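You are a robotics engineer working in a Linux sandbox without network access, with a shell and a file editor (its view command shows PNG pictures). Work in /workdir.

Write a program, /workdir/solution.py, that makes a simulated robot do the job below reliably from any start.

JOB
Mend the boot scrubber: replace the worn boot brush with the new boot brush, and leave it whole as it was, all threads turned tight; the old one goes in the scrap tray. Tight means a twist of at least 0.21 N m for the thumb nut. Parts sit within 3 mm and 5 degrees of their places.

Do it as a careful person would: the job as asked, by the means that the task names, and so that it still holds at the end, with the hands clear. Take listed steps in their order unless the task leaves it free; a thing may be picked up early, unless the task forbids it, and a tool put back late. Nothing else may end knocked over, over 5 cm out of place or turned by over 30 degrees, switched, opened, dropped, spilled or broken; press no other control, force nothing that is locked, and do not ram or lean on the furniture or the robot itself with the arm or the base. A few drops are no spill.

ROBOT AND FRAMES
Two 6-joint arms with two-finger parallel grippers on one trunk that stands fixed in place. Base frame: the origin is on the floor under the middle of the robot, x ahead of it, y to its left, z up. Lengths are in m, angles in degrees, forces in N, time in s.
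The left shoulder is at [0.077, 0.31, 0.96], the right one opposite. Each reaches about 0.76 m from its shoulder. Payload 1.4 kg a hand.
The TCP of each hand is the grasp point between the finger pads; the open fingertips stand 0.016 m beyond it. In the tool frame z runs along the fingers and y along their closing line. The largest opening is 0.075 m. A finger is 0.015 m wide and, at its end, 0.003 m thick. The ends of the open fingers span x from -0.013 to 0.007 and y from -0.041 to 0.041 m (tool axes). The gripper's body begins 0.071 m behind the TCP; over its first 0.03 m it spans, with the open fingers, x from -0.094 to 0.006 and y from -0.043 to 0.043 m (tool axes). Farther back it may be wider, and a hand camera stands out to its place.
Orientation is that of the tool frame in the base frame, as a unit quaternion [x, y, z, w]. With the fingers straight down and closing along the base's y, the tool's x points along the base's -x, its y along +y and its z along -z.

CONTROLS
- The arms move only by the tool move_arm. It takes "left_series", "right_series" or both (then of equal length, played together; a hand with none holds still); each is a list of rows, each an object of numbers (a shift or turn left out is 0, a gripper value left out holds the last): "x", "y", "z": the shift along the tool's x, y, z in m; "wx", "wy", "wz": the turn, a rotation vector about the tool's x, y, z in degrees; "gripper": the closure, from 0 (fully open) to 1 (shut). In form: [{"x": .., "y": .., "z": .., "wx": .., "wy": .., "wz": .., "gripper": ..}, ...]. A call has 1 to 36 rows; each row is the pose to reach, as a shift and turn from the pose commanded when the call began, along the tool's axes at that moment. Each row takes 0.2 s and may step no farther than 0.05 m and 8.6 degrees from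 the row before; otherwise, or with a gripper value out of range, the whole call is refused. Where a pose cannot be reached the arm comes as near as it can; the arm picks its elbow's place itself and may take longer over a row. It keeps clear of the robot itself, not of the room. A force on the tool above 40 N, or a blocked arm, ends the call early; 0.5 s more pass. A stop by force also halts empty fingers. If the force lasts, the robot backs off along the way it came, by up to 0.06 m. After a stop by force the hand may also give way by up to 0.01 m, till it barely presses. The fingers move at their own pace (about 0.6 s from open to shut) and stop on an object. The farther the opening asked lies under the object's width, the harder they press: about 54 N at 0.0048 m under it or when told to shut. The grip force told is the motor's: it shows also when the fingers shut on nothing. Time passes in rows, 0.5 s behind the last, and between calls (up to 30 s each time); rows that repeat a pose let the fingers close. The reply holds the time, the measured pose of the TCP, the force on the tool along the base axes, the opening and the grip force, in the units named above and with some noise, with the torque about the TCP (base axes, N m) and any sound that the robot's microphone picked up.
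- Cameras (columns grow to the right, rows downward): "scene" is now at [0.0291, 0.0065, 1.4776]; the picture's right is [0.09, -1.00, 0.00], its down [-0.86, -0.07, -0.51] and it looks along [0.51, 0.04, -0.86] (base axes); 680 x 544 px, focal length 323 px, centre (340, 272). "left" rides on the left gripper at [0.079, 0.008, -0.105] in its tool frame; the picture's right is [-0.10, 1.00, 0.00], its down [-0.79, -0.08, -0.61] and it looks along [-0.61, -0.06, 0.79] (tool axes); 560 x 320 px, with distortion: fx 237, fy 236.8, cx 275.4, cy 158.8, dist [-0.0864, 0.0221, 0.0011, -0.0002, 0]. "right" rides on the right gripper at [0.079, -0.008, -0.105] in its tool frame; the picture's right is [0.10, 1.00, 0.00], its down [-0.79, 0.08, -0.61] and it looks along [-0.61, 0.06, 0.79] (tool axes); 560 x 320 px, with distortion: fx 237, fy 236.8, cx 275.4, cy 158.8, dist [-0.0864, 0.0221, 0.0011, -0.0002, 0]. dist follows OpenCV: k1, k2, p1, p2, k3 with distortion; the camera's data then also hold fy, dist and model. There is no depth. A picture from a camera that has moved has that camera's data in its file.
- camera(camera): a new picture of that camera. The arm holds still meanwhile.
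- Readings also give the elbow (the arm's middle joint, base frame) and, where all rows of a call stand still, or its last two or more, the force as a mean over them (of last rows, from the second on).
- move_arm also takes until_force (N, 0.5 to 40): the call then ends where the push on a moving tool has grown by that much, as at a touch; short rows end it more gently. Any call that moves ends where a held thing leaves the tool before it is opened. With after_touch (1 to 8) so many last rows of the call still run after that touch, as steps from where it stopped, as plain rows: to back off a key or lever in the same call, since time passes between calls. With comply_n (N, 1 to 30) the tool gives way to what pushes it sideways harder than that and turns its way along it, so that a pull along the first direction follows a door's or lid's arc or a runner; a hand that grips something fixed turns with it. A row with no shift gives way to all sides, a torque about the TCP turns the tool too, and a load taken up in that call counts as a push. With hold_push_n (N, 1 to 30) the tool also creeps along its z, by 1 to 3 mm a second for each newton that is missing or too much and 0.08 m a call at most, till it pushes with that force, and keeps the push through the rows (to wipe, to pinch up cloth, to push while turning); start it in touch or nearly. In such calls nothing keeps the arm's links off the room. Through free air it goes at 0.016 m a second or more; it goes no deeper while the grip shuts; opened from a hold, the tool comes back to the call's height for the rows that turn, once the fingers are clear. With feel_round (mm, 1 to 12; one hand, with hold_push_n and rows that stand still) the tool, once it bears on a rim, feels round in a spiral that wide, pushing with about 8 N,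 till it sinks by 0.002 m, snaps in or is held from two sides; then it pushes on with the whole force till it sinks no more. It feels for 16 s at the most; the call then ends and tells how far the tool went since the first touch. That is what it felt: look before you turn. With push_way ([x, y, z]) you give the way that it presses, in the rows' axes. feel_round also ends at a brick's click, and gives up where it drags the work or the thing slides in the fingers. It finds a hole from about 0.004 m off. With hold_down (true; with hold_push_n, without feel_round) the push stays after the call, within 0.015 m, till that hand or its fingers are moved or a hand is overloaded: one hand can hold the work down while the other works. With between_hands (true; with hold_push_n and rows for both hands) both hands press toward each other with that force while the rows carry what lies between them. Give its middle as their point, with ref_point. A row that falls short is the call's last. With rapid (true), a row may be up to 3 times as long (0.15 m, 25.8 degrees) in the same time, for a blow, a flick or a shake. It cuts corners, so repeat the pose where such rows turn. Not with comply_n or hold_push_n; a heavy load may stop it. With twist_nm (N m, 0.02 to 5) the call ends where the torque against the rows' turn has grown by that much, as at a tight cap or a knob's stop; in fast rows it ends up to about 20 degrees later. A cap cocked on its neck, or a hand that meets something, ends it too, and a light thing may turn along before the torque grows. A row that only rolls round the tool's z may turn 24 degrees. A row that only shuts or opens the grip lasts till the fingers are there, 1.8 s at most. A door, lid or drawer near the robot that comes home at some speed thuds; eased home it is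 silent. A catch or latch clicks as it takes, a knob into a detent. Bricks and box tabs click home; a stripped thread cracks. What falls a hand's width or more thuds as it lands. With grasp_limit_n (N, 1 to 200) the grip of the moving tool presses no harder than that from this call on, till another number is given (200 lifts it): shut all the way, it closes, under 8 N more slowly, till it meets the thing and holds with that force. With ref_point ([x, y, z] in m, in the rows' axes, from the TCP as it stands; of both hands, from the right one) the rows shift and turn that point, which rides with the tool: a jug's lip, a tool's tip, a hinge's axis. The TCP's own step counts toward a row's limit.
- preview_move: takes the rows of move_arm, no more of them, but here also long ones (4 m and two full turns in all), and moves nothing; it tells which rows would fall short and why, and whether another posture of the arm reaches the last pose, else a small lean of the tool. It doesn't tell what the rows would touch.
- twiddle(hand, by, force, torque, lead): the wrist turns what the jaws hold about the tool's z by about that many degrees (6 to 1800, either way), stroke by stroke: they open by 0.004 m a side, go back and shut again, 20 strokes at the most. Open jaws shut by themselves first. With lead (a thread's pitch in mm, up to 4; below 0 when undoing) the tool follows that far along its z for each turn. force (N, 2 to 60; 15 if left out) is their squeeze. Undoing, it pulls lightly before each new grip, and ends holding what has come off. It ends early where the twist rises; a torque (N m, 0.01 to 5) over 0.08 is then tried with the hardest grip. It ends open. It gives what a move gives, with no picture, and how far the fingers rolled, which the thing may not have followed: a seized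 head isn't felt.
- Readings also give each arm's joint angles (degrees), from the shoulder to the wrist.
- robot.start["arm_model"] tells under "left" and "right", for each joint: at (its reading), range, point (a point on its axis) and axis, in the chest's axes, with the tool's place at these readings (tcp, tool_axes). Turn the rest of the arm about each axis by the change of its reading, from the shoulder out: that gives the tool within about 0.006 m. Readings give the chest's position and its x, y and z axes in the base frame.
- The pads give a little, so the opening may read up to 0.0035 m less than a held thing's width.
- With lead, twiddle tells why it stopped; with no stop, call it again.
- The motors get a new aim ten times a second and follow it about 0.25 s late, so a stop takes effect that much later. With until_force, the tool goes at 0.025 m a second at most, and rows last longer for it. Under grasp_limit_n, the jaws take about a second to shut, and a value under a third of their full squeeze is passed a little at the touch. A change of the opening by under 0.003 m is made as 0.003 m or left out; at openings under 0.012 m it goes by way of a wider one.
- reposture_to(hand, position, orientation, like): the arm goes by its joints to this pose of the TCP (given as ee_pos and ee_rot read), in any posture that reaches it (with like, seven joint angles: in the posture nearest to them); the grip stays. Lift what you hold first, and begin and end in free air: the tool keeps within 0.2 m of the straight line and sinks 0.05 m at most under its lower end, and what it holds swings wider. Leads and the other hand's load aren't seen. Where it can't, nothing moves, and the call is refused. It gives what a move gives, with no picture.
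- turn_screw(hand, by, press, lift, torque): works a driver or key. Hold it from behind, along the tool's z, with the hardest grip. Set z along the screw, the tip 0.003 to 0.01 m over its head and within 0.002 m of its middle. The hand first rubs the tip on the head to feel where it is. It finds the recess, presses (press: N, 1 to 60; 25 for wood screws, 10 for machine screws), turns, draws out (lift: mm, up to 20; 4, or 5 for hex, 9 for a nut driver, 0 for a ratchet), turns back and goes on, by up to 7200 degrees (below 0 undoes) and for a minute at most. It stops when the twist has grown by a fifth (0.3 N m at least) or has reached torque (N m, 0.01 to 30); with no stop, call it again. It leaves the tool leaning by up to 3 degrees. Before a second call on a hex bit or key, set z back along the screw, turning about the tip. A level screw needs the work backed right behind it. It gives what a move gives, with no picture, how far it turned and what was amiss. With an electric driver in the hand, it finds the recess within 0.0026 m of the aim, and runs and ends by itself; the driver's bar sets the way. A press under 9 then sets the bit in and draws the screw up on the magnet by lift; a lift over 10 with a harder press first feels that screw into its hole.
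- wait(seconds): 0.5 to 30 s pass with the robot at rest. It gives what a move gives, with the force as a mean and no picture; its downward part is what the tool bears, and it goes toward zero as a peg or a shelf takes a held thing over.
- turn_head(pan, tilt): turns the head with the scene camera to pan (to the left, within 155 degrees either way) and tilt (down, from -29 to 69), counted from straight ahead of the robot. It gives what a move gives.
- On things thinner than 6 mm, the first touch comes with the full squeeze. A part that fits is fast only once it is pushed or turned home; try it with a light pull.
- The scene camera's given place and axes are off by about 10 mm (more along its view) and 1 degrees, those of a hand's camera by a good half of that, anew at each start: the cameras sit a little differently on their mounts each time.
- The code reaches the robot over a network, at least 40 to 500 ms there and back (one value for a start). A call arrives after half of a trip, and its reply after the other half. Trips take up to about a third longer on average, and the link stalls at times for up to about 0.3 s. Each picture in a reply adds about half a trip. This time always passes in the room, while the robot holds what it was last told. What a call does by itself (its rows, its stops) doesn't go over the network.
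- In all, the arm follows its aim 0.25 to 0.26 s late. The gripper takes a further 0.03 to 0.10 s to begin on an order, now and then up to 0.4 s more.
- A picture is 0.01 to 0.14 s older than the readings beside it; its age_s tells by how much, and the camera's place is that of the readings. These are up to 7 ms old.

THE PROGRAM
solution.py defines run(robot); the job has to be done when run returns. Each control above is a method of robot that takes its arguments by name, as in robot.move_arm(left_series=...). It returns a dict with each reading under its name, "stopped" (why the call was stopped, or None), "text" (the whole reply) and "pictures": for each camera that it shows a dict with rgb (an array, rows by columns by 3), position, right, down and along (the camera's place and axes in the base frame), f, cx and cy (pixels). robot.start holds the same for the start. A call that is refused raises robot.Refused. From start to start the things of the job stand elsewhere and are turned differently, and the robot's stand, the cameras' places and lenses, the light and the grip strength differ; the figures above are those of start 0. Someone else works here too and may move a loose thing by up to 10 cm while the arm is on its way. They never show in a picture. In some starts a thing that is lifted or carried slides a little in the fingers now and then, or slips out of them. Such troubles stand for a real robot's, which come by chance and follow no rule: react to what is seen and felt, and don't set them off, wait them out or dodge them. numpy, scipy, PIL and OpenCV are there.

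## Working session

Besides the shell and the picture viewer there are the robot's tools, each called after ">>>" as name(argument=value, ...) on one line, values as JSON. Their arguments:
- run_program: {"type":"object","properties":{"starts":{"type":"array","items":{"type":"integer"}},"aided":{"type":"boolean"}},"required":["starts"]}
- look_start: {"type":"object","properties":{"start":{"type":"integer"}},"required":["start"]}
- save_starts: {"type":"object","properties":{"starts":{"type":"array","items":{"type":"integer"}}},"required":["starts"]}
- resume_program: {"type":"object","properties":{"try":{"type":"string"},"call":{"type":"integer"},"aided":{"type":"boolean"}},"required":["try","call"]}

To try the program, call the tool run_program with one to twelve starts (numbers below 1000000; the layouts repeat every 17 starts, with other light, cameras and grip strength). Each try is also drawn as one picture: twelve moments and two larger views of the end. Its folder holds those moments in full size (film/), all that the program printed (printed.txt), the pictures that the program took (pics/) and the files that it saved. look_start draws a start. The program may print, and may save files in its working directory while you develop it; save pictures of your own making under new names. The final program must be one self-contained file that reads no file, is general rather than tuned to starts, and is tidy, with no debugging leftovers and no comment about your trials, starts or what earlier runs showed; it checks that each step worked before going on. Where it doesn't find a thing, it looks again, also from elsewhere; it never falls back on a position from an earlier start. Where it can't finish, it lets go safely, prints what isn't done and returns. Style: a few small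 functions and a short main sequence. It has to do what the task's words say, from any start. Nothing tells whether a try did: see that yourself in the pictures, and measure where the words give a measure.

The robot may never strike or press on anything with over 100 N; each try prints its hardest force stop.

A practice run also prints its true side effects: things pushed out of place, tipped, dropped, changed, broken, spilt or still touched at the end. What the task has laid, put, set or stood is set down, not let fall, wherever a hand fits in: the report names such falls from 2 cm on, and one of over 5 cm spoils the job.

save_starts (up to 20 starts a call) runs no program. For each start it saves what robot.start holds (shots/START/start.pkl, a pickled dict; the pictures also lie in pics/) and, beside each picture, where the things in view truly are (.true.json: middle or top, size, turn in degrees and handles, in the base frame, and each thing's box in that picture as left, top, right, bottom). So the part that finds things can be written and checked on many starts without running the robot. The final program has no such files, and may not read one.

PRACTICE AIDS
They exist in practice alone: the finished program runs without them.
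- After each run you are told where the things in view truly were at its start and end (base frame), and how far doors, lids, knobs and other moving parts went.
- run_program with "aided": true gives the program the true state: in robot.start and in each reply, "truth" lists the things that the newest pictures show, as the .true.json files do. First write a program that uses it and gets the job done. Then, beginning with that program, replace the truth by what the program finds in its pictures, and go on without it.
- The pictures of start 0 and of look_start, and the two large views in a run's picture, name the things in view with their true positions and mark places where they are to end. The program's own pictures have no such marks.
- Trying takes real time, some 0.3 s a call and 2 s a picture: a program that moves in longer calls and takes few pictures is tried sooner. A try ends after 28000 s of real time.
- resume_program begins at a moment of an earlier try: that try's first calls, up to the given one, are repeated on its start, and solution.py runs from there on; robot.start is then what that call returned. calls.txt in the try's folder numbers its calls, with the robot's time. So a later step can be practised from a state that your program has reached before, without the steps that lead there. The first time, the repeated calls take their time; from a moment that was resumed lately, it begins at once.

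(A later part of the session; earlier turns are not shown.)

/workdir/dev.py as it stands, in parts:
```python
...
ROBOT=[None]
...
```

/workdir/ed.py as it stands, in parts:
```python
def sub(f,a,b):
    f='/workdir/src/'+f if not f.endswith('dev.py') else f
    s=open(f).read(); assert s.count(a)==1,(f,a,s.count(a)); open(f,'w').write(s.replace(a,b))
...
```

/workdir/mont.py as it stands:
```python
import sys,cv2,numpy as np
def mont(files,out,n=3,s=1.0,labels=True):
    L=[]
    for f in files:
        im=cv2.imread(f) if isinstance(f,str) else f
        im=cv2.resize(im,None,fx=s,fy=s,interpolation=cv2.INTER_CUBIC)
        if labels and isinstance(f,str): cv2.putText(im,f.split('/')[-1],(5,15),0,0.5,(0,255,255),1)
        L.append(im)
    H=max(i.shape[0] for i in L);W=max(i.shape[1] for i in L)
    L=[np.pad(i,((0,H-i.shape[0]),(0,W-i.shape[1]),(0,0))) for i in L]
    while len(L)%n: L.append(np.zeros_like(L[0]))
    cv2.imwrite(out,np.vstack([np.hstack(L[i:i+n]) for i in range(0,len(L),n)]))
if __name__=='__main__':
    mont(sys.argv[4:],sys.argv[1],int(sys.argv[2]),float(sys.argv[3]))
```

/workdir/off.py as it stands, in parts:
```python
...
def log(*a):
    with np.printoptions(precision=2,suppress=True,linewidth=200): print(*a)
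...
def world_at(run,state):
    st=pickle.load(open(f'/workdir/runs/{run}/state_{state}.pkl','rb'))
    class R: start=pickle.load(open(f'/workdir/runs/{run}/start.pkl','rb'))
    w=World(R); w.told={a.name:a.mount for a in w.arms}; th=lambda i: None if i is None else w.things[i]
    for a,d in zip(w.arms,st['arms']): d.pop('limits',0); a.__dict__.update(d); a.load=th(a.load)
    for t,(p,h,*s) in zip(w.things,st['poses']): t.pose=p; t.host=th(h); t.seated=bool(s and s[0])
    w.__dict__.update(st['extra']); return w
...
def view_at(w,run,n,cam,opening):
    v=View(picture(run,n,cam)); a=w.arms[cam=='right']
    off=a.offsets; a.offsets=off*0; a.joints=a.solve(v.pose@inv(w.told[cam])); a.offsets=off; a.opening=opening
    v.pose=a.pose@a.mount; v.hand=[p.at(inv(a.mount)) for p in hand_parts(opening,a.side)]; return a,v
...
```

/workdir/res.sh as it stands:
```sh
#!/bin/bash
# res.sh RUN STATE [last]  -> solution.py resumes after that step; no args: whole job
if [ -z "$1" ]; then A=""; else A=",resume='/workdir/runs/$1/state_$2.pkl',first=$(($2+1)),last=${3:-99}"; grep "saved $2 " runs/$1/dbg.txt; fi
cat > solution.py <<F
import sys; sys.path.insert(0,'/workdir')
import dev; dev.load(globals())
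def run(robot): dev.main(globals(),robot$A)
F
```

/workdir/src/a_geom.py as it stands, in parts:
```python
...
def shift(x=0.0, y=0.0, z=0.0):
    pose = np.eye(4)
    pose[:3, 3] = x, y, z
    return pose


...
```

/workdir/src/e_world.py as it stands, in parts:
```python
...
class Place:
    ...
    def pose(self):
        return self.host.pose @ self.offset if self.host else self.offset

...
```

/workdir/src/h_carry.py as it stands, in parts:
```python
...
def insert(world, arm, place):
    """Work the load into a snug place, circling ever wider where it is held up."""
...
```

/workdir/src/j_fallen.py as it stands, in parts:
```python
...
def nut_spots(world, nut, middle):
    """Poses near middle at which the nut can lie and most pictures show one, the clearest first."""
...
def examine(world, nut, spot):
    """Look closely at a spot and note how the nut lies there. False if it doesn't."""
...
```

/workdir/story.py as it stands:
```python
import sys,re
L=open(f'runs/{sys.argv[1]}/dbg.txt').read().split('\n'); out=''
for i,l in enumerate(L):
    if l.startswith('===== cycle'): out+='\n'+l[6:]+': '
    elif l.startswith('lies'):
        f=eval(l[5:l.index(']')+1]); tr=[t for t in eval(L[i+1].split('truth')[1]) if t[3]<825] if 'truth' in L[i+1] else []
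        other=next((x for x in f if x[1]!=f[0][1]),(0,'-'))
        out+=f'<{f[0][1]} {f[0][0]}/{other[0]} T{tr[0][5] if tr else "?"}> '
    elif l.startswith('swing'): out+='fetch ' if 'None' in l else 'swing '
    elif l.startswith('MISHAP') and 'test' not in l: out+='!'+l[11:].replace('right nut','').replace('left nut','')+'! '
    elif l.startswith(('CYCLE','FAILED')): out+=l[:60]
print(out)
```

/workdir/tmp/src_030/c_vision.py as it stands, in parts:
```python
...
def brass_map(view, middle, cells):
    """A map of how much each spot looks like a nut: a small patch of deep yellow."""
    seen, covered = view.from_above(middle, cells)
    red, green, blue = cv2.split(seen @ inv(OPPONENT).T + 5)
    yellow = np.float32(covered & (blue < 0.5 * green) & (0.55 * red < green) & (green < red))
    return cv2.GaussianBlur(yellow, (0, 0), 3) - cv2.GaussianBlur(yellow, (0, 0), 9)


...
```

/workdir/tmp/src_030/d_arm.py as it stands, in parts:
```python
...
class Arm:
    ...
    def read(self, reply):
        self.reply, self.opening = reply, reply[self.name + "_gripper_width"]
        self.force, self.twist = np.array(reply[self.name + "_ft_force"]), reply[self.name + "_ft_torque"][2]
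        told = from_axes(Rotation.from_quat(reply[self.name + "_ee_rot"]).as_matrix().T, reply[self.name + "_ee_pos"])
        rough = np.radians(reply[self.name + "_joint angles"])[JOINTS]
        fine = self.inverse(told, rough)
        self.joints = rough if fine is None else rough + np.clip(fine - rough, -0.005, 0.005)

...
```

>>> run_program(starts=[13,4,5,8,22,30], aided=true)

```text
start 13: the program ran to its end; ended at 603 s after 461 calls; force stops 0; side effects: none; picture: runs/031_start13/film.png
truly, at the start (base frame, m): scrubber base middle [0.511, 0.021, 0.819], turned -82.0 degrees; new boot brush middle [0.498, 0.281, 0.802], turned -161.0 degrees; scraper frame middle [0.511, 0.021, 0.828], turned -82.0 degrees; thumb nut middle [0.493, 0.145, 0.828], turned -82.0 degrees; thumb nut middle [0.529, -0.103, 0.828], turned -82.0 degrees; worn boot brush middle [0.511, 0.021, 0.818], turned -82.0 degrees; scrap top [0.462, -0.251, 0.784], turned -90.0 degrees; scrap tray middle [0.462, -0.251, 0.795], turned -90.0 degrees; right bench drawer middle [0.506, -0.187, 0.662], slid to 0.0 (shut 0.0, open 0.33)
truly, at the end (base frame, m): scrubber base middle [0.511, 0.021, 0.819], turned -82.0 degrees; new boot brush middle [0.498, 0.281, 0.802], turned -161.0 degrees; scraper frame middle [0.511, 0.021, 0.828], turned -82.0 degrees; thumb nut middle [0.432, 0.455, 0.792], turned -123.0 degrees; thumb nut middle [0.529, -0.102, 0.828], turned -82.0 degrees; worn boot brush middle [0.511, 0.021, 0.818], turned -82.0 degrees; scrap top [0.462, -0.251, 0.784], turned -90.0 degrees; scrap tray middle [0.462, -0.251, 0.795], turned -90.0 degrees; middle bench drawer middle [0.506, 0.32, 0.662], slid to 0.0 (shut 0.0, open 0.33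)
truly, parts that move: right bench drawer slides from 0 (shut) to 330 (open) mm: 0 at the start, 0 to 0 on the way, 0 at the end; middle bench drawer slides from 0 (shut) to 330 (open) mm: 0 at the start, 0 to 0 on the way, 0 at the end; left small cupboard door turns from 0 (shut) to 112 (open) degrees: 0 at the start, 0 to 0 on the way, 0 at the end; right small cupboard door turns from 0 (shut) to 112 (open) degrees: 0 at the start, 0 to 0 on the way, 0 at the end; left bench drawer slides from 0 (shut) to 330 (open) mm: 0 at the start, 0 to 0 on the way, 0 at the end
Trying again: dropped for the test.
Trying again: dropped for the test.
Trying again: dropped for the test.
Trying again: dropped for the test.

start 4: the program ran to its end; ended at 952 s after 548 calls; force stops 0; side effects: none; picture: runs/031_start4/film.png
truly, at the start (base frame, m): scrubber base middle [0.506, 0.064, 0.819], turned -100.0 degrees; new boot brush middle [0.563, 0.328, 0.802], turned -22.0 degrees; scraper frame middle [0.506, 0.064, 0.828], turned -100.0 degrees; thumb nut middle [0.527, 0.187, 0.828], turned -100.0 degrees; thumb nut middle [0.486, -0.06, 0.828], turned -100.0 degrees; worn boot brush middle [0.506, 0.064, 0.818], turned -100.0 degrees; scrap top [0.474, -0.292, 0.784], turned -92.0 degrees; scrap tray middle [0.474, -0.292, 0.795], turned -92.0 degrees; right bench drawer middle [0.506, -0.187, 0.662], slid to 0.0 (shut 0.0, open 0.33); middle bench drawer middle [0.506, 0.32, 0.662], slid to 0.0 (shut 0.0, open 0.33)
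truly, at the end (base frame, m): scrubber base middle [0.506, 0.064, 0.819], turned -100.0 degrees; new boot brush middle [0.563, 0.328, 0.802], turned -22.0 degrees; scraper frame middle [0.507, 0.064, 0.828], turned -99.0 degrees; thumb nut middle [0.527, 0.187, 0.828], turned -99.0 degrees; thumb nut middle [0.421, -0.05, 0.807], turned -131.0 degrees; worn boot brush middle [0.506, 0.064, 0.818], turned -100.0 degrees; scrap top [0.474, -0.292, 0.784], turned -92.0 degrees; scrap tray middle [0.474, -0.292, 0.795], turned -92.0 degrees; middle bench drawer middle [0.506, 0.32, 0.662], slid to 0.0 (shut 0.0, open 0.33)
truly, parts that move: right bench drawer slides from 0 (shut) to 330 (open) mm: 0 at the start, 0 to 0 on the way, 0 at the end; middle bench drawer slides from 0 (shut) to 330 (open) mm: 0 at the start, 0 to 0 on the way, 0 at the end; left small cupboard door turns from 0 (shut) to 112 (open) degrees: 0 at the start, 0 to 0 on the way, 0 at the end; right small cupboard door turns from 0 (shut) to 112 (open) degrees: 0 at the start, 0 to 0 on the way, 0 at the end; left bench drawer slides from 0 (shut) to 330 (open) mm: 0 at the start, 0 to 0 on the way, 0 at the end
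Trying again: dropped for the test.
Trying again: dropped for the test.
Trying again: the right nut has moved.
Trying again: dropped for the test.
Trying again: dropped for the test.
Trying again: dropped for the test.
Trying again: the right nut has moved.

start 5: the program ran to its end; ended at 1032 s after 568 calls; force stops 0; side effects: none; picture: runs/031_start5/film.png
truly, at the start (base frame, m): scrubber base middle [0.428, 0.099, 0.819], turned -100.0 degrees; new boot brush middle [0.454, 0.406, 0.802], turned 123.0 degrees; scraper frame middle [0.428, 0.099, 0.828], turned -100.0 degrees; thumb nut middle [0.449, 0.222, 0.828], turned -100.0 degrees; thumb nut middle [0.407, -0.024, 0.828], turned -100.0 degrees; worn boot brush middle [0.428, 0.099, 0.818], turned -100.0 degrees; scrap top [0.457, -0.183, 0.784], turned -89.0 degrees; scrap tray middle [0.457, -0.183, 0.795], turned -89.0 degrees; middle bench drawer middle [0.456, 0.37, 0.662], slid to 0.0 (shut 0.0, open 0.33); right bench drawer middle [0.456, -0.137, 0.662], slid to 0.0 (shut 0.0, open 0.33); scrubber leaflet middle [0.684, 0.122, 0.913], turned -92.0 degrees
truly, at the end (base frame, m): scrubber base middle [0.428, 0.099, 0.819], turned -100.0 degrees; new boot brush middle [0.454, 0.406, 0.802], turned 123.0 degrees; scraper frame middle [0.429, 0.099, 0.828], turned -100.0 degrees; thumb nut middle [0.449, 0.222, 0.828], turned -100.0 degrees; thumb nut middle [0.342, -0.015, 0.807], turned -130.0 degrees; worn boot brush middle [0.428, 0.099, 0.818], turned -100.0 degrees; scrap top [0.457, -0.183, 0.784], turned -89.0 degrees; scrap tray middle [0.457, -0.183, 0.795], turned -89.0 degrees; sole brush middle [0.6, -0.33, 0.797], turned -70.0 degrees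; middle bench drawer middle [0.456, 0.37, 0.662], slid to 0.0 (shut 0.0, open 0.33)
truly, parts that move: middle bench drawer slides from 0 (shut) to 330 (open) mm: 0 at the start, 0 to 0 on the way, 0 at the end; right bench drawer slides from 0 (shut) to 330 (open) mm: 0 at the start, 0 to 0 on the way, 0 at the end; left small cupboard door turns from 0 (shut) to 112 (open) degrees: 0 at the start, 0 to 0 on the way, 0 at the end; right small cupboard door turns from 0 (shut) to 112 (open) degrees: 0 at the start, 0 to 0 on the way, 0 at the end
Trying again: dropped for the test.
Trying again: dropped for the test.
Trying again: the fingers missed the right nut.
Trying again: dropped for the test.
Trying again: dropped for the test.
Trying again: the right nut slipped or met something.
Trying again: dropped for the test.
Trying again: the right nut has moved.

start 8: the program ran to its end; ended at 502 s after 383 calls; force stops 0; side effects: none; picture: runs/031_start8/film.png
truly, at the start (base frame, m): scrubber base middle [0.513, 0.036, 0.819], turned -96.0 degrees; new boot brush middle [0.467, 0.331, 0.802], turned -40.0 degrees; scraper frame middle [0.513, 0.036, 0.828], turned -96.0 degrees; thumb nut middle [0.527, 0.16, 0.828], turned -96.0 degrees; thumb nut middle [0.5, -0.088, 0.828], turned -96.0 degrees; worn boot brush middle [0.513, 0.036, 0.818], turned -96.0 degrees; scrap top [0.475, -0.252, 0.784], turned -88.0 degrees; scrap tray middle [0.475, -0.252, 0.795], turned -88.0 degrees; middle bench drawer middle [0.506, 0.32, 0.662], slid to 0.0 (shut 0.0, open 0.33); right bench drawer middle [0.506, -0.187, 0.662], slid to 0.0 (shut 0.0, open 0.33)
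truly, at the end (base frame, m): scrubber base middle [0.513, 0.036, 0.819], turned -96.0 degrees; new boot brush middle [0.467, 0.331, 0.802], turned -40.0 degrees; scraper frame middle [0.513, 0.036, 0.828], turned -96.0 degrees; thumb nut middle [0.459, 0.168, 0.807], turned -105.0 degrees; thumb nut middle [0.499, -0.088, 0.828], turned -96.0 degrees; worn boot brush middle [0.513, 0.036, 0.818], turned -96.0 degrees; scrap top [0.475, -0.252, 0.784], turned -88.0 degrees; scrap tray middle [0.475, -0.252, 0.795], turned -88.0 degrees; middle bench drawer middle [0.506, 0.32, 0.662], slid to 0.0 (shut 0.0, open 0.33)
truly, parts that move: middle bench drawer slides from 0 (shut) to 330 (open) mm: 0 at the start, 0 to 0 on the way, 0 at the end; right bench drawer slides from 0 (shut) to 330 (open) mm: 0 at the start, 0 to 0 on the way, 0 at the end; left small cupboard door turns from 0 (shut) to 112 (open) degrees: 0 at the start, 0 to 0 on the way, 0 at the end; right small cupboard door turns from 0 (shut) to 112 (open) degrees: 0 at the start, 0 to 0 on the way, 0 at the end
Trying again: dropped for the test.
Trying again: dropped for the test.
Trying again: dropped for the test.
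Trying again: dropped for the test.
Trying again: dropped for the test.

start 22: the program ran to its end; ended at 295 s after 170 calls; force stops 0; side effects: none; picture: runs/031_start22/film.png
truly, at the start (base frame, m): scrubber base middle [0.428, 0.099, 0.819], turned -100.0 degrees; new boot brush middle [0.454, 0.406, 0.802], turned 123.0 degrees; scraper frame middle [0.428, 0.099, 0.828], turned -100.0 degrees; thumb nut middle [0.449, 0.222, 0.828], turned -100.0 degrees; thumb nut middle [0.407, -0.024, 0.828], turned -100.0 degrees; worn boot brush middle [0.428, 0.099, 0.818], turned -100.0 degrees; scrap top [0.457, -0.183, 0.784], turned -89.0 degrees; scrap tray middle [0.457, -0.183, 0.795], turned -89.0 degrees; middle bench drawer middle [0.456, 0.37, 0.662], slid to 0.0 (shut 0.0, open 0.33); right bench drawer middle [0.456, -0.137, 0.662], slid to 0.0 (shut 0.0, open 0.33); scrubber leaflet middle [0.684, 0.122, 0.913], turned -92.0 degrees
truly, at the end (base frame, m): scrubber base middle [0.428, 0.099, 0.819], turned -100.0 degrees; new boot brush middle [0.454, 0.406, 0.802], turned 123.0 degrees; scraper frame middle [0.428, 0.099, 0.828], turned -100.0 degrees; thumb nut middle [0.449, 0.222, 0.828], turned -100.0 degrees; thumb nut middle [0.214, -0.03, 0.054], turned 79.0 degrees; worn boot brush middle [0.428, 0.099, 0.818], turned -100.0 degrees; scrap top [0.457, -0.183, 0.784], turned -89.0 degrees; scrap tray middle [0.457, -0.183, 0.795], turned -89.0 degrees; sole brush middle [0.6, -0.33, 0.797], turned -70.0 degrees; middle bench drawer middle [0.456, 0.37, 0.662], slid to 0.0 (shut 0.0, open 0.33)
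truly, parts that move: middle bench drawer slides from 0 (shut) to 330 (open) mm: 0 at the start, 0 to 0 on the way, 0 at the end; right bench drawer slides from 0 (shut) to 330 (open) mm: 0 at the start, 0 to 0 on the way, 0 at the end; left small cupboard door turns from 0 (shut) to 112 (open) degrees: 0 at the start, 0 to 0 on the way, 0 at the end; right small cupboard door turns from 0 (shut) to 112 (open) degrees: 0 at the start, 0 to 0 on the way, 0 at the end
Trying again: dropped for the test.

start 30: the program ran to its end; ended at 888 s after 637 calls; force stops 0; side effects: none; picture: runs/031_start30/film.png
truly, at the start (base frame, m): scrubber base middle [0.511, 0.021, 0.819], turned -82.0 degrees; new boot brush middle [0.498, 0.281, 0.802], turned -161.0 degrees; scraper frame middle [0.511, 0.021, 0.828], turned -82.0 degrees; thumb nut middle [0.493, 0.145, 0.828], turned -82.0 degrees; thumb nut middle [0.529, -0.102, 0.828], turned -82.0 degrees; worn boot brush middle [0.511, 0.021, 0.818], turned -82.0 degrees; scrap tray middle [0.462, -0.251, 0.795], turned -90.0 degrees; right bench drawer middle [0.506, -0.187, 0.662], slid to 0.0 (shut 0.0, open 0.33)
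truly, at the end (base frame, m): scrubber base middle [0.511, 0.021, 0.819], turned -82.0 degrees; new boot brush middle [0.498, 0.281, 0.802], turned -161.0 degrees; scraper frame middle [0.511, 0.021, 0.828], turned -82.0 degrees; thumb nut middle [0.493, 0.145, 0.828], turned -82.0 degrees; thumb nut middle [0.462, -0.113, 0.807], turned -132.0 degrees; worn boot brush middle [0.511, 0.021, 0.818], turned -82.0 degrees; scrap top [0.462, -0.251, 0.784], turned -90.0 degrees; scrap tray middle [0.462, -0.251, 0.795], turned -90.0 degrees; middle bench drawer middle [0.506, 0.32, 0.662], slid to 0.0 (shut 0.0, open 0.33)
truly, parts that move: right bench drawer slides from 0 (shut) to 330 (open) mm: 0 at the start, 0 to 0 on the way, 0 at the end; middle bench drawer slides from 0 (shut) to 330 (open) mm: 0 at the start, 0 to 0 on the way, 0 at the end; left small cupboard door turns from 0 (shut) to 112 (open) degrees: 0 at the start, 0 to 0 on the way, 0 at the end; right small cupboard door turns from 0 (shut) to 112 (open) degrees: 0 at the start, 0 to 0 on the way, 0 at the end; left bench drawer slides from 0 (shut) to 330 (open) mm: 0 at the start, 0 to 0 on the way, 0 at the end
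Trying again: dropped for the test.
Trying again: dropped for the test.
Trying again: dropped for the test.
Trying again: dropped for the test.
Trying again: dropped for the test.
Trying again: the right nut slipped or met something.
```

```bash
cd /workdir; for s in 13 4 5 8 22 30; do echo "== $s"; python story.py 031_start$s; done; grep -n "FAILED" -A12 runs/031_start13/dbg.txt | cut -c1-200
```

```text
== 13

cycle 0 129: <0 0.93/0.69 T0> CYCLE OK 1
cycle 1 181: <47 0.82/0 T47> fetch <47 0.91/0 T47> swing <0 1.0/0.7 T0> CYCLE OK 1
cycle 2 325: <0 0.94/0.69 T0> CYCLE OK 1
cycle 3 376: <47 0.8/0 T47> fetch FAILED Failed('the left nut is nowhere to be seen') Tracebac
== 4

cycle 0 125: <0 0.97/0.69 T0> CYCLE OK 1
cycle 1 178: <0 0.92/0.61 T0> ! has moved! <0 0.92/0.58 T0> CYCLE OK 2
cycle 2 256: <0 1.0/0.71 T0> CYCLE OK 1
cycle 3 310: <47 0.59/0.38 T47> fetch <0 0.92/0.72 T0> CYCLE OK 1
cycle 4 403: <180 1.0/0.78 T180> fetch <180 0.92/0.72 T176> swing <0 0.93/0.71 T0> ! has moved! <0 0.87/0.73 T0> CYCLE OK 2
== 5

cycle 0 117: <0 0.97/0.73 T0> CYCLE OK 1
cycle 1 170: <0 0.97/0.6 T0> !fingers missed the ! <0 0.96/0.55 T0> CYCLE OK 2
cycle 2 253: <0 0.97/0.71 T0> CYCLE OK 1
cycle 3 308: <47 0.74/0.36 T47> fetch ! slipped or met something! <90 0.65/0.49 T90> fetch <90 0.71/0.51 T90> swing <47 0.63/0 T47> swing <0 0.96/0.74 T0> CYCLE OK 2
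cycle 4 487: <0 0.97/0.69 T0> ! has moved! <0 0.96/0.68 T0> CYCLE OK 2
== 8

cycle 0 119: <0 1.0/0.7 T0> CYCLE OK 1
cycle 1 175: <0 0.99/0.7 T0> CYCLE OK 1
cycle 2 226: <0 1.0/0.69 T0> CYCLE OK 1
cycle 3 277: <0 0.99/0.7 T0> CYCLE OK 1
cycle 4 331: <0 1.0/0.68 T0> CYCLE OK 1
== 22

cycle 0 119: FAILED Failed('the right nut is nowhere to be seen') Traceba
== 30

cycle 0 148: <47 0.8/0 T47> fetch <0 1.0/0.67 T0> CYCLE OK 1
cycle 1 238: <47 0.92/0 T47> fetch <47 0.82/0.56 T47> swing <0 1.0/0.69 T0> CYCLE OK 1
cycle 2 363: <0 1.0/0.69 T0> CYCLE OK 1
cycle 3 421: <47 0.77/0 T47> fetch <47 0.77/0 T47> swing <0 1.0/0.67 T0> CYCLE OK 1
cycle 4 548: <0 0.99/0.69 T0> ! slipped or met something! <0 1.0/0.69 T0> CYCLE OK 2
1102:FAILED Failed('the left nut is nowhere to be seen') Traceback (most recent call last):
1103-  File "solution.py", line 20, in run
1104-    persist(act,w,nut,w.base); log('CYCLE OK',nut.mishaps)
1105-    ~~~~~~~^^^^^^^^^^^^^^^^^^
1106-  File "joined", line 1115, in persist
1107-  File "joined", line 1343, in set_upright
1108-  File "joined", line 1290, in find_nut
1109-<run_path>.Failed: the left nut is nowhere to be seen
1110-
1111-  t602.5 r n 5 [ 258.06 -319.69 1027.31] F [ 3.2 -0.9  1.2] Tz -0.04 w 75.1 g 0.1 {'rapid': True}
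```

```bash
cd /workdir && grep -n "" runs/031_start13/dbg.txt | sed -n '1035,1101p' | grep -v "look left nut" | cut -c1-210 | head -60
```

```text
1039:lies [(0.8, 47, 152), (0.76, 47, 171), (0.72, 47, 128), (0.64, 47, -158), (0.62, 47, 101)] [426.94 133.92 798.04]
1040:    truth [('thumb nut', 429, 133, 811, -151.0, 47), ('thumb nut', 529, -102, 828, -82.0, 0)]
1041:swing 47 None
1042:plan left nut left 5 0 16.669906635846502 -3.2358240141069246
1043:plan left nut left 5 0 16.669906635846502 -3.2358240141069246
1044:  t537.9 l n 1 [359.73 165.7  905.75] F [ 3.2 -1.3  0.1] Tz -0.02 w 48.6 g 0.1 
1045:  t538.8 l n 2 [415.08 136.34 905.11] F [-6.5  3.2 -1.5] Tz -0.01 w 48.6 g 0.1 {'rapid': True}
1047:  t540.5 l n 4 [422.1  137.51 852.92] F [-0.4 -1.3  1.5] Tz 0.05 w 48.6 g 0.1 
1049:  t542.4 l n 6 [424.62 135.14 831.46] F [0.1 0.6 0.8] Tz -0.03 w 48.6 g 0.1 
1050:  t543.6 l n 3 [424.59 137.13 829.55] F [ 3.1 -2.  -1.1] Tz 0.0 w 48.6 g 0.1 
1051:  t544.8 l n 3 [423.58 136.34 830.06] F [ 1.6  0.2 -1.1] Tz 0.0 w 48.6 g 0.1 
1052:  t546.0 l n 3 [422.49 135.84 818.17] F [ 0.5 -0.9  1.5] Tz 0.0 w 48.6 g 0.0 
1053:  t547.0 l n 1 [422.5  136.04 817.77] F [-0.5  0.1  2.4] Tz -0.02 w 32.0 g 60.0 
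1054:  t549.4 l n 9 [420.72 137.07 883.68] F [-1.6  0.7 -3.3] Tz 0.0 w 32.0 g 59.9 
1056:  t552.9 l n 13 [420.39 456.35 890.34] F [-5.4 -2.5 -2.2] Tz -0.01 w 32.0 g 59.8 
1057:  t554.8 l n 6 [423.13 456.94 822.07] F [ 0.1 -0.2  0.9] Tz -0.01 w 32.0 g 59.9 
1058:  t556.2 l n 4 [419.8  455.61 817.71] F [-1.2 -0.1  0. ] Tz 0.02 w 32.0 g 60.5 
1059:  t557.2 l n 2 [420.48 456.3  814.51] F [-0.1  0.3  0.6] Tz 0.05 w 32.0 g 60.1 
1060:lower 10.2 [ 0.17  0.76 12.04]
1061:  t558.4 l n 3 [420.17 456.   810.42] F [ 0.4  0.  -0.2] Tz -0.01 w 32.0 g 60.1 
1062:lower 5.2 [-0.13  0.45  7.95]
1063:  t559.6 l n 3 [419.96 455.8  805.43] F [-0.4  0.7  0.4] Tz -0.02 w 32.0 g 60.1 
1064:lower 0.2 [-0.34  0.25  2.96]
1065:  t560.8 l n 3 [420.36 455.7  800.34] F [-0.3  0.3  0.3] Tz 0.0 w 32.0 g 59.4 
1066:lower -4.8 [ 0.06  0.15 -2.13]
1067:  t562.0 l n 3 [420.56 455.9  798.85] F [0.8 1.7 3.8] Tz 0.01 w 32.0 g 59.9 
1068:lower -9.8 [ 0.25  0.35 -3.62]
1069:  t563.2 l n 3 [420.56 456.   798.45] F [3.2 1.6 6.5] Tz -0.02 w 32.0 g 60.1 
1070:lower -14.8 [ 0.25  0.45 -4.02]
1071:  t564.0 l n 1 [420.07 456.19 799.75] F [ 0.2 -0.5 -0.8] Tz 0.02 w 32.0 g 60.4 
1072:  t565.0 l n 1 [419.67 455.89 799.75] F [1.1 1.1 0.4] Tz 0.01 w 49.0 g 0.0 
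1073:  t566.4 l n 4 [419.   455.78 906.27] F [-0.2 -0.6 -2.3] Tz -0.02 w 49.0 g 0.1 
1074:  t567.8 l n 4 [406.9  387.92 956.89] F [0.6 0.7 0.2] Tz -0.06 w 49.0 g 0.1 {'rapid': True}
1075:  t570.1 l n 8 [360.49 488.23 956.02] F [6.1 2.  1.3] Tz 0.07 w 49.0 g 0.0 {'rapid': True}
1076:  t571.6 l n 4 [358.1  426.74 954.33] F [5.1 2.4 1.1] Tz 0.0 w 49.0 g 0.1 {'rapid': True}
1077:spots
1078:    truth [('thumb nut', 432, 455, 792, -123.0, 47), ('thumb nut', 529, -102, 828, -82.0, 0)]
1079:  t574.4 l n 10 [323.07 123.89 957.35] F [-0.4  1.3 -0.1] Tz -0.04 w 49.0 g 0.0 {'rapid': True}
1080:  t576.7 l n 8 [369.78 224.23 952.05] F [-2.4  0.3 -0.3] Tz 0.1 w 49.0 g 0.1 {'rapid': True}
1081:  t578.2 l n 4 [323.24 186.15 955.17] F [1.6 0.4 1.6] Tz -0.04 w 49.0 g 0.1 {'rapid': True}
1082:spots
1083:    truth [('thumb nut', 432, 455, 792, -123.0, 47), ('thumb nut', 529, -102, 828, -82.0, 0)]
1084:  t580.1 l n 6 [ 256.86  319.49 1027.28] F [-0.5 -1.4 -2.7] Tz 0.0 w 49.0 g 0.1 {'rapid': True}
1085:  t582.1 r n 7 [ 410.87 -213.16  951.79] F [-5.8 -0.8 -1.4] Tz -0.06 w 75.1 g 0.0 {'rapid': True}
1086:  t584.5 r n 8 [ 371.59 -108.85  954.93] F [-5.1 -3.9 -2.4] Tz 0.05 w 75.1 g 0.0 {'rapid': True}
1087:  t586.1 r n 4 [ 370.29 -166.84  955.66] F [5.1 2.9 2.5] Tz -0.04 w 75.1 g 0.1 {'rapid': True}
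1088:spots
1089:    truth [('thumb nut', 432, 455, 792, -123.0, 47), ('thumb nut', 529, -102, 828, -82.0, 0)]
1090:  t588.2 r n 7 [ 257.36 -319.4  1026.81] F [3.2 1.1 2.2] Tz -0.04 w 75.1 g 0.0 {'rapid': True}
1091:  t589.8 l n 5 [322.17 289.58 954.66] F [1.2 1.  0.9] Tz -0.05 w 49.0 g 0.1 {'rapid': True}
1092:  t592.1 l n 8 [302.17 400.26 952.8 ] F [-1.7 -1.2  0. ] Tz 0.02 w 49.0 g 0.0 {'rapid': True}
1093:  t593.7 l n 4 [288.75 340.64 958.79] F [1.9 1.4 0.9] Tz -0.06 w 49.0 g 0.1 {'rapid': True}
1094:spots
1095:    truth [('thumb nut', 432, 455, 792, -123.0, 47), ('thumb nut', 529, -102, 828, -82.0, 0)]
1096:  t595.1 l n 3 [ 256.13  318.37 1028.78] F [ 0.4  0.5 -2.3] Tz 0.02 w 49.0 g 0.0 {'rapid': True}
1097:  t596.9 r n 6 [ 411.07 -389.5   952.79] F [-4.2  1.7  0. ] Tz -0.05 w 75.1 g 0.1 {'rapid': True}
1098:  t599.2 r n 8 [ 427.13 -280.41  955.24] F [-3.9 -0.6 -1.4] Tz 0.06 w 75.1 g 0.0 {'rapid': True}
1099:  t600.7 r n 4 [ 393.95 -331.79  955.75] F [4.9 1.1 0.5] Tz -0.04 w 75.1 g 0.2 {'rapid': True}
1100:spots
1101:    truth [('thumb nut', 432, 455, 792, -123.0, 47), ('thumb nut', 529, -102, 828, -82.0, 0)]
```

```bash
cd /workdir && ls runs/031_start13/pics/*.png | tail -19 | head -7; F=$(ls runs/031_start13/pics/*_left.png | tail -9 | head -3); python mont.py tmp/m.png 2 1 $F
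```

```text
runs/031_start13/pics/448_left.png
runs/031_start13/pics/450_left.png
runs/031_start13/pics/457_left.png
runs/031_start13/pics/459_left.png
runs/031_start13/pics/473_left.png
runs/031_start13/pics/475_left.png
runs/031_start13/pics/477_left.png
```

View /workdir/tmp/m.png

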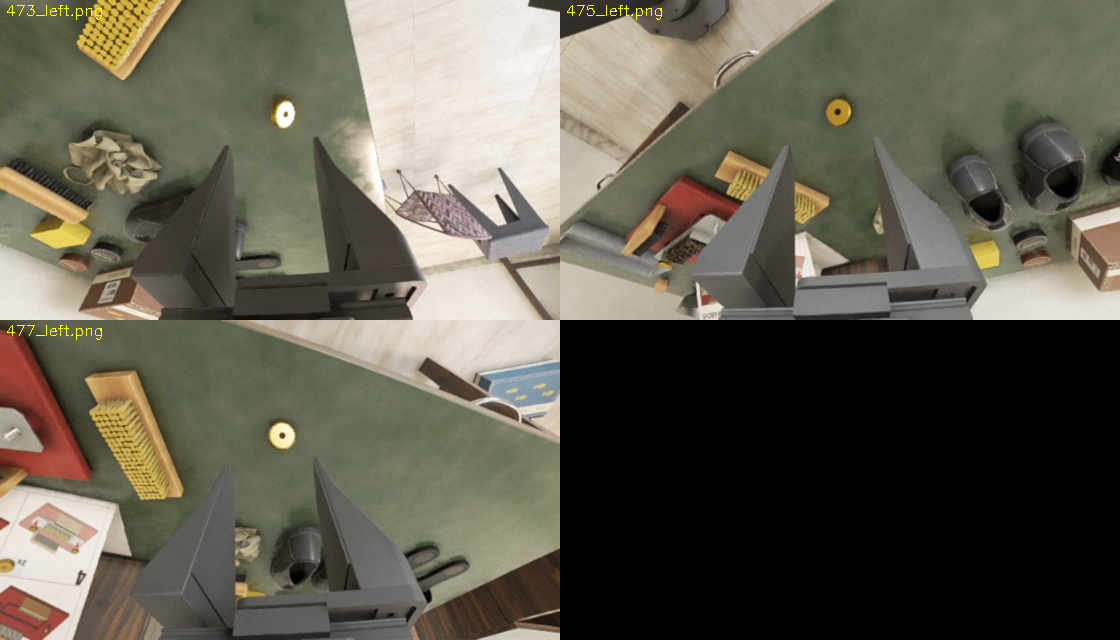

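```bash
cd /workdir && python - <<'E'
import cv2,numpy as np
for n,(u,v) in ((473,(284,113)),(477,(282,115)),(475,(278,112))):
    im=cv2.imread(f'runs/031_start13/pics/{n}_left.png')[:,:,::-1]
    print(n,[tuple(int(c) for c in im[v+4,x]) for x in range(u-15,u+16,3)])
im=cv2.imread(f'runs/031_start13/pics/473_left.png')[:,:,::-1]; print('floor',im[60,450],im[100,420],'brush',im[70,120],im[30,160])
im=cv2.imread(f'runs/031_start13/pics/477_left.png')[:,:,::-1]; print('leaflet',im[200,60],'brush',im[65,110],im[150,170])
E
ls tmp/*.py | tr '\n' ' '
```

```text
473 [(95, 90, 58), (152, 118, 37), (210, 184, 101), (255, 255, 245), (255, 255, 255), (240, 230, 205), (255, 253, 235), (254, 254, 253), (252, 246, 224), (123, 116, 77), (115, 113, 83)]
477 [(93, 85, 57), (175, 151, 73), (249, 232, 161), (251, 236, 176), (255, 240, 186), (241, 227, 181), (255, 242, 199), (253, 243, 206), (255, 248, 212), (174, 160, 111), (99, 98, 73)]
475 [(76, 81, 63), (105, 91, 48), (174, 132, 42), (178, 138, 42), (179, 140, 49), (175, 138, 49), (185, 144, 47), (184, 145, 44), (190, 152, 52), (94, 75, 18), (76, 79, 60)]
floor [230 221 207] [236 228 216] brush [203 163 101] [128 109  76]
leaflet [205 188 159] brush [186 136  79] [196 161 101]
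tmp/a.py tmp/cl.py tmp/drop_experiment.py tmp/e1.py tmp/e2.py tmp/e3.py tmp/e4.py tmp/e5.py tmp/e6.py tmp/ends.py tmp/merged.py tmp/nb.py tmp/nv.py tmp/pf.py tmp/pg.py tmp/pm.py tmp/pp.py tmp/pr.py tmp/r.py tmp/st.py tmp/t.py 
```

```bash
cd /workdir && cat tmp/nb.py | head -50; python - <<'E'
from ed import *
sub('c_vision.py','''    """A map of how much each spot looks like a nut: a small patch of deep yellow."""''','''    """A map of how much each spot looks like a nut: a small patch of deep yellow, or of glare."""''')
sub('c_vision.py','''np.float32(covered & (blue < 0.5 * green) & (0.55 * red < green) & (green < red))''','''np.float32(covered & ((blue < 0.5 * green) & (0.55 * red < green) & (green < red) | (red > 250)))''')
E
cat > tmp/gl.py <<'E'
import sys; sys.path.insert(0,'/workdir')
from off import *
import off
w=world_at('031_start13',1); nut=w.nuts[0]; nut.host=None; nut.seated=False; nut.pose=shift(.425,.455,.78)
class Rb: seen={}
dev.ROBOT[0]=Rb
V=[view_at(w,'031_start13',n,'left',.049)[1] for n in (473,475,477)]
it=iter(V*5)
off.hand_view=lambda *a: next(it)
dev.log=log
sp=nut_spots(w,nut,nut.pose); print(len(sp))
V=[view_at(w,'031_start13',n,'left',.049)[1] for n in (473,475,477)]; it=iter(V*5)
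def D(k,*a):
    if k=='lies': log(k,*a)
off.DEBUG=D
print(examine(w,nut,sp[0]))
E
python tmp/gl.py
```

```text
import sys,glob,re
sys.path.insert(0,'.')
from off import *
import off
def views_of(run,ns):
    out=[]
    for n in ns:
        v=fit_input(run,n)[0]; out.append(v)
    return out
for s in (0,2,4,8,13,15):
    run=f'029_start{s}'; L=open(f'runs/{run}/dbg.txt').read().split('\n')
    vs=sorted(int(f.split('/v')[-1][:-4]) for f in glob.glob(f'runs/{run}/fits/v*.png'))
    w=world_at(run,1); nut=[n for n in w.nuts if not n.seated][0]; last=0; k=0
    for i,l in enumerate(L):
        m=re.search(r'fit \((\d+)',l)
        if m: last=int(m[1])
        if l.startswith('lies') and 'truth' in L[i+1]:
            tr=[t for t in eval(L[i+1].split('truth')[1]) if t[3]<820]
            ns=[n for n in vs if n<=last][-3:]
            if not tr: continue
            p=np.array(tr[0][1:4])/1000; nut.pose=shift(*p); nut.host=None; V=views_of(run,ns); k+=1
            if k>6: break
            print(s,tr[0][1:],[int(v.shows(apply(inv(v.pose),p))) for v in V],end=' '); nut_spots(w,nut,V,nut.pose)
spots (0.48, [425.0, 458.0, 780.0])
    truth []
1
lies [(0.57, 47, 173), (0.57, 47, 69), (0.56, 47, 150), (0.54, 47, -133), (0.53, 47, -152)] [422.14 459.06 779.85]
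True
```

```bash
cd /workdir && cat > tmp/gm.py <<'E'
import sys,glob,re; sys.path.insert(0,'/workdir')
from off import *
import off
off.DEBUG=lambda *a: None
for run in sys.argv[1:]:
    w=world_at(run,1); nut=[n for n in w.nuts if not n.seated][0]; nut.host=None
    L=open(f'runs/{run}/dbg.txt').read().split('\n')
    tr=[[t for t in eval(L[i+1].split('truth')[1]) if t[3]<825] for i,l in enumerate(L) if l.startswith('spots')]
    P=[]
    for f in sorted(glob.glob(f'runs/{run}/pics/*_[lr]*t.png'),key=lambda f:int(f.split('/')[-1].split('_')[0])):
        n,cam=f.split('/')[-1][:-4].split('_'); n=int(n)
        if n<110: continue
        a,v=view_at(w,run,n,cam,.049)
        if .94<a.pose[2,3]<.97: P.append((n,cam))
    out=[]
    if len(P)!=3*len(tr): print(run,'mismatch',len(P),len(tr)); continue
    for k,t in enumerate(tr):
        if not t: continue
        it=iter([view_at(w,run,*p,.049)[1] for p in P[3*k:3*k+3]]); off.hand_view=lambda *a: next(it)
        p=np.array(t[0][1:4])/1000; sp=nut_spots(w,nut,shift(*p)@shift(.02,.02))
        r=[i for i,s in enumerate(sp) if norm(s[:2,3]-p[:2])<.015 and abs(s[2,3]+.01-p[2])<.009]
        out.append('%s/%d'%(r[0] if r else 'X',len(sp)))
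    print(run,*out,flush=True)
E
python tmp/gm.py 031_start{13,4,5,8,30} 030_start{0,2,4,8,15}
```

```text
031_start13 mismatch 46 14
031_start4 mismatch 37 10
031_start5 mismatch 41 11
031_start8 mismatch 20 5
031_start30 mismatch 38 11
030_start0 mismatch 58 16
030_start2 mismatch 20 5
030_start4 mismatch 24 6
030_start8 mismatch 20 5
030_start15 mismatch 20 5
```

```bash
cd /workdir && sed -i 's/if .94<a.pose\[2,3\]<.97: P.append((n,cam))/if .94<a.pose[2,3]<.975: P.append((n,cam))/; s/^    out=\[\]$/    out=[]; Q=[]\n    while len(P)>2:\n        if P[2][0]-P[1][0]==2 and P[1][0]-P[0][0]==2 and not(len(P)>3 and P[3][0]-P[2][0]==2 and (len(P)<5 or P[4][0]-P[3][0]!=2)): Q+=P[:3]; P=P[3:]\n        else: P=P[1:]\n    P=Q/' tmp/gm.py && python tmp/gm.py 031_start{13,4,5,8,30} 030_start{0,2,4,8,15}
```

```text
031_start13 mismatch 33 14
031_start4 mismatch 24 10
031_start5 mismatch 30 11
031_start8 mismatch 12 5
031_start30 mismatch 27 11
030_start0 mismatch 45 16
030_start2 mismatch 12 5
030_start4 0/1 0/1 0/1 0/2 0/1 0/1
030_start8 mismatch 6 5
030_start15 0/1 0/1 0/1 0/1 0/1
```

```bash
cd /workdir && python - <<'E'
s=open('tmp/gm.py').read()
a=s.index("    out=[]; Q=[]"); b=s.index("    for k,t in enumerate(tr)")
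s=s[:a]+"    out=[]\n    print(run,[p[0] for p in P])\n    continue\n"+s[b:]
open('tmp/gm2.py','w').write(s)
E
python tmp/gm2.py 031_start{4,8}; grep -c . runs/031_start8/calls.txt; sed -n 128,142p runs/031_start8/calls.txt | cut -c1-100
```

```text
031_start4 [171, 175, 177, 179, 230, 233, 236, 238, 254, 257, 259, 261, 314, 317, 319, 321, 370, 373, 375, 377, 411, 413, 415, 468, 471, 473, 476, 511, 513, 515, 540, 542, 544, 559, 561, 563, 565]
031_start8 [161, 163, 166, 168, 221, 223, 225, 227, 275, 277, 279, 281, 329, 331, 333, 335, 385, 387, 389, 392]
383
128 216.6 s move_arm
129 217.9 s move_arm
130 220.6 s move_arm
131 221.5 s move_arm
132 222.9 s move_arm
133 224.8 s move_arm
134 224.9 s camera
135 227.4 s move_arm
136 227.4 s camera
137 229.6 s move_arm
138 229.7 s camera
139 231.2 s move_arm
140 231.3 s camera
141 232.7 s move_arm
142 232.8 s camera
```

```bash
cd /workdir && python - <<'E'
s=open('tmp/gm.py').read()
a=s.index("    out=[]; Q=[]"); b=s.index("    if len(P)!=3*len(tr)")
s=s[:a]+"""    out=[]; G=[[P[0]]]
    for p in P[1:]:
        if p[0]-G[-1][-1][0]<7: G[-1].append(p)
        else: G.append([p])
    P=[p for g in G for p in g[len(g)%3:]]
"""+s[b:]
open('tmp/gm.py','w').write(s)
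E
python tmp/gm.py 031_start{13,4,5,8,30} 030_start{0,2,4,8,15}
```

```text
031_start13 0/1 0/1 X/0 0/1 X/0 0/1 0/1 0/1 0/1 0/1 X/0 X/0 X/0 X/0
031_start4 0/1 0/1 0/1 0/1 0/1 0/1 0/1 0/1 0/1 0/1
031_start5 X/1 0/2 0/2 X/1 0/1 X/1 0/1 0/1 0/1 0/1 0/1
031_start8 0/1 0/1 0/1 0/1 0/1
031_start30 0/1 0/1 0/1 0/1 0/1 0/1 0/1 0/1 0/1 0/1 0/1
030_start0 0/1 0/1 0/1 0/1 0/1 0/1 0/1 0/1 0/1 0/1 0/1 0/1 0/1 0/1 0/1 0/1
030_start2 X/1 X/1 X/1 X/1 X/1
030_start4 0/1 0/1 0/1 0/2 0/1 0/1
030_start8 0/1 0/1 0/1 0/1 0/1
030_start15 0/1 0/1 0/1 0/1 0/1
```

```bash
cd /workdir && ./res.sh && cat solution.py
```

```text
import sys; sys.path.insert(0,'/workdir')
import dev; dev.load(globals())
def run(robot): dev.main(globals(),robot)
```

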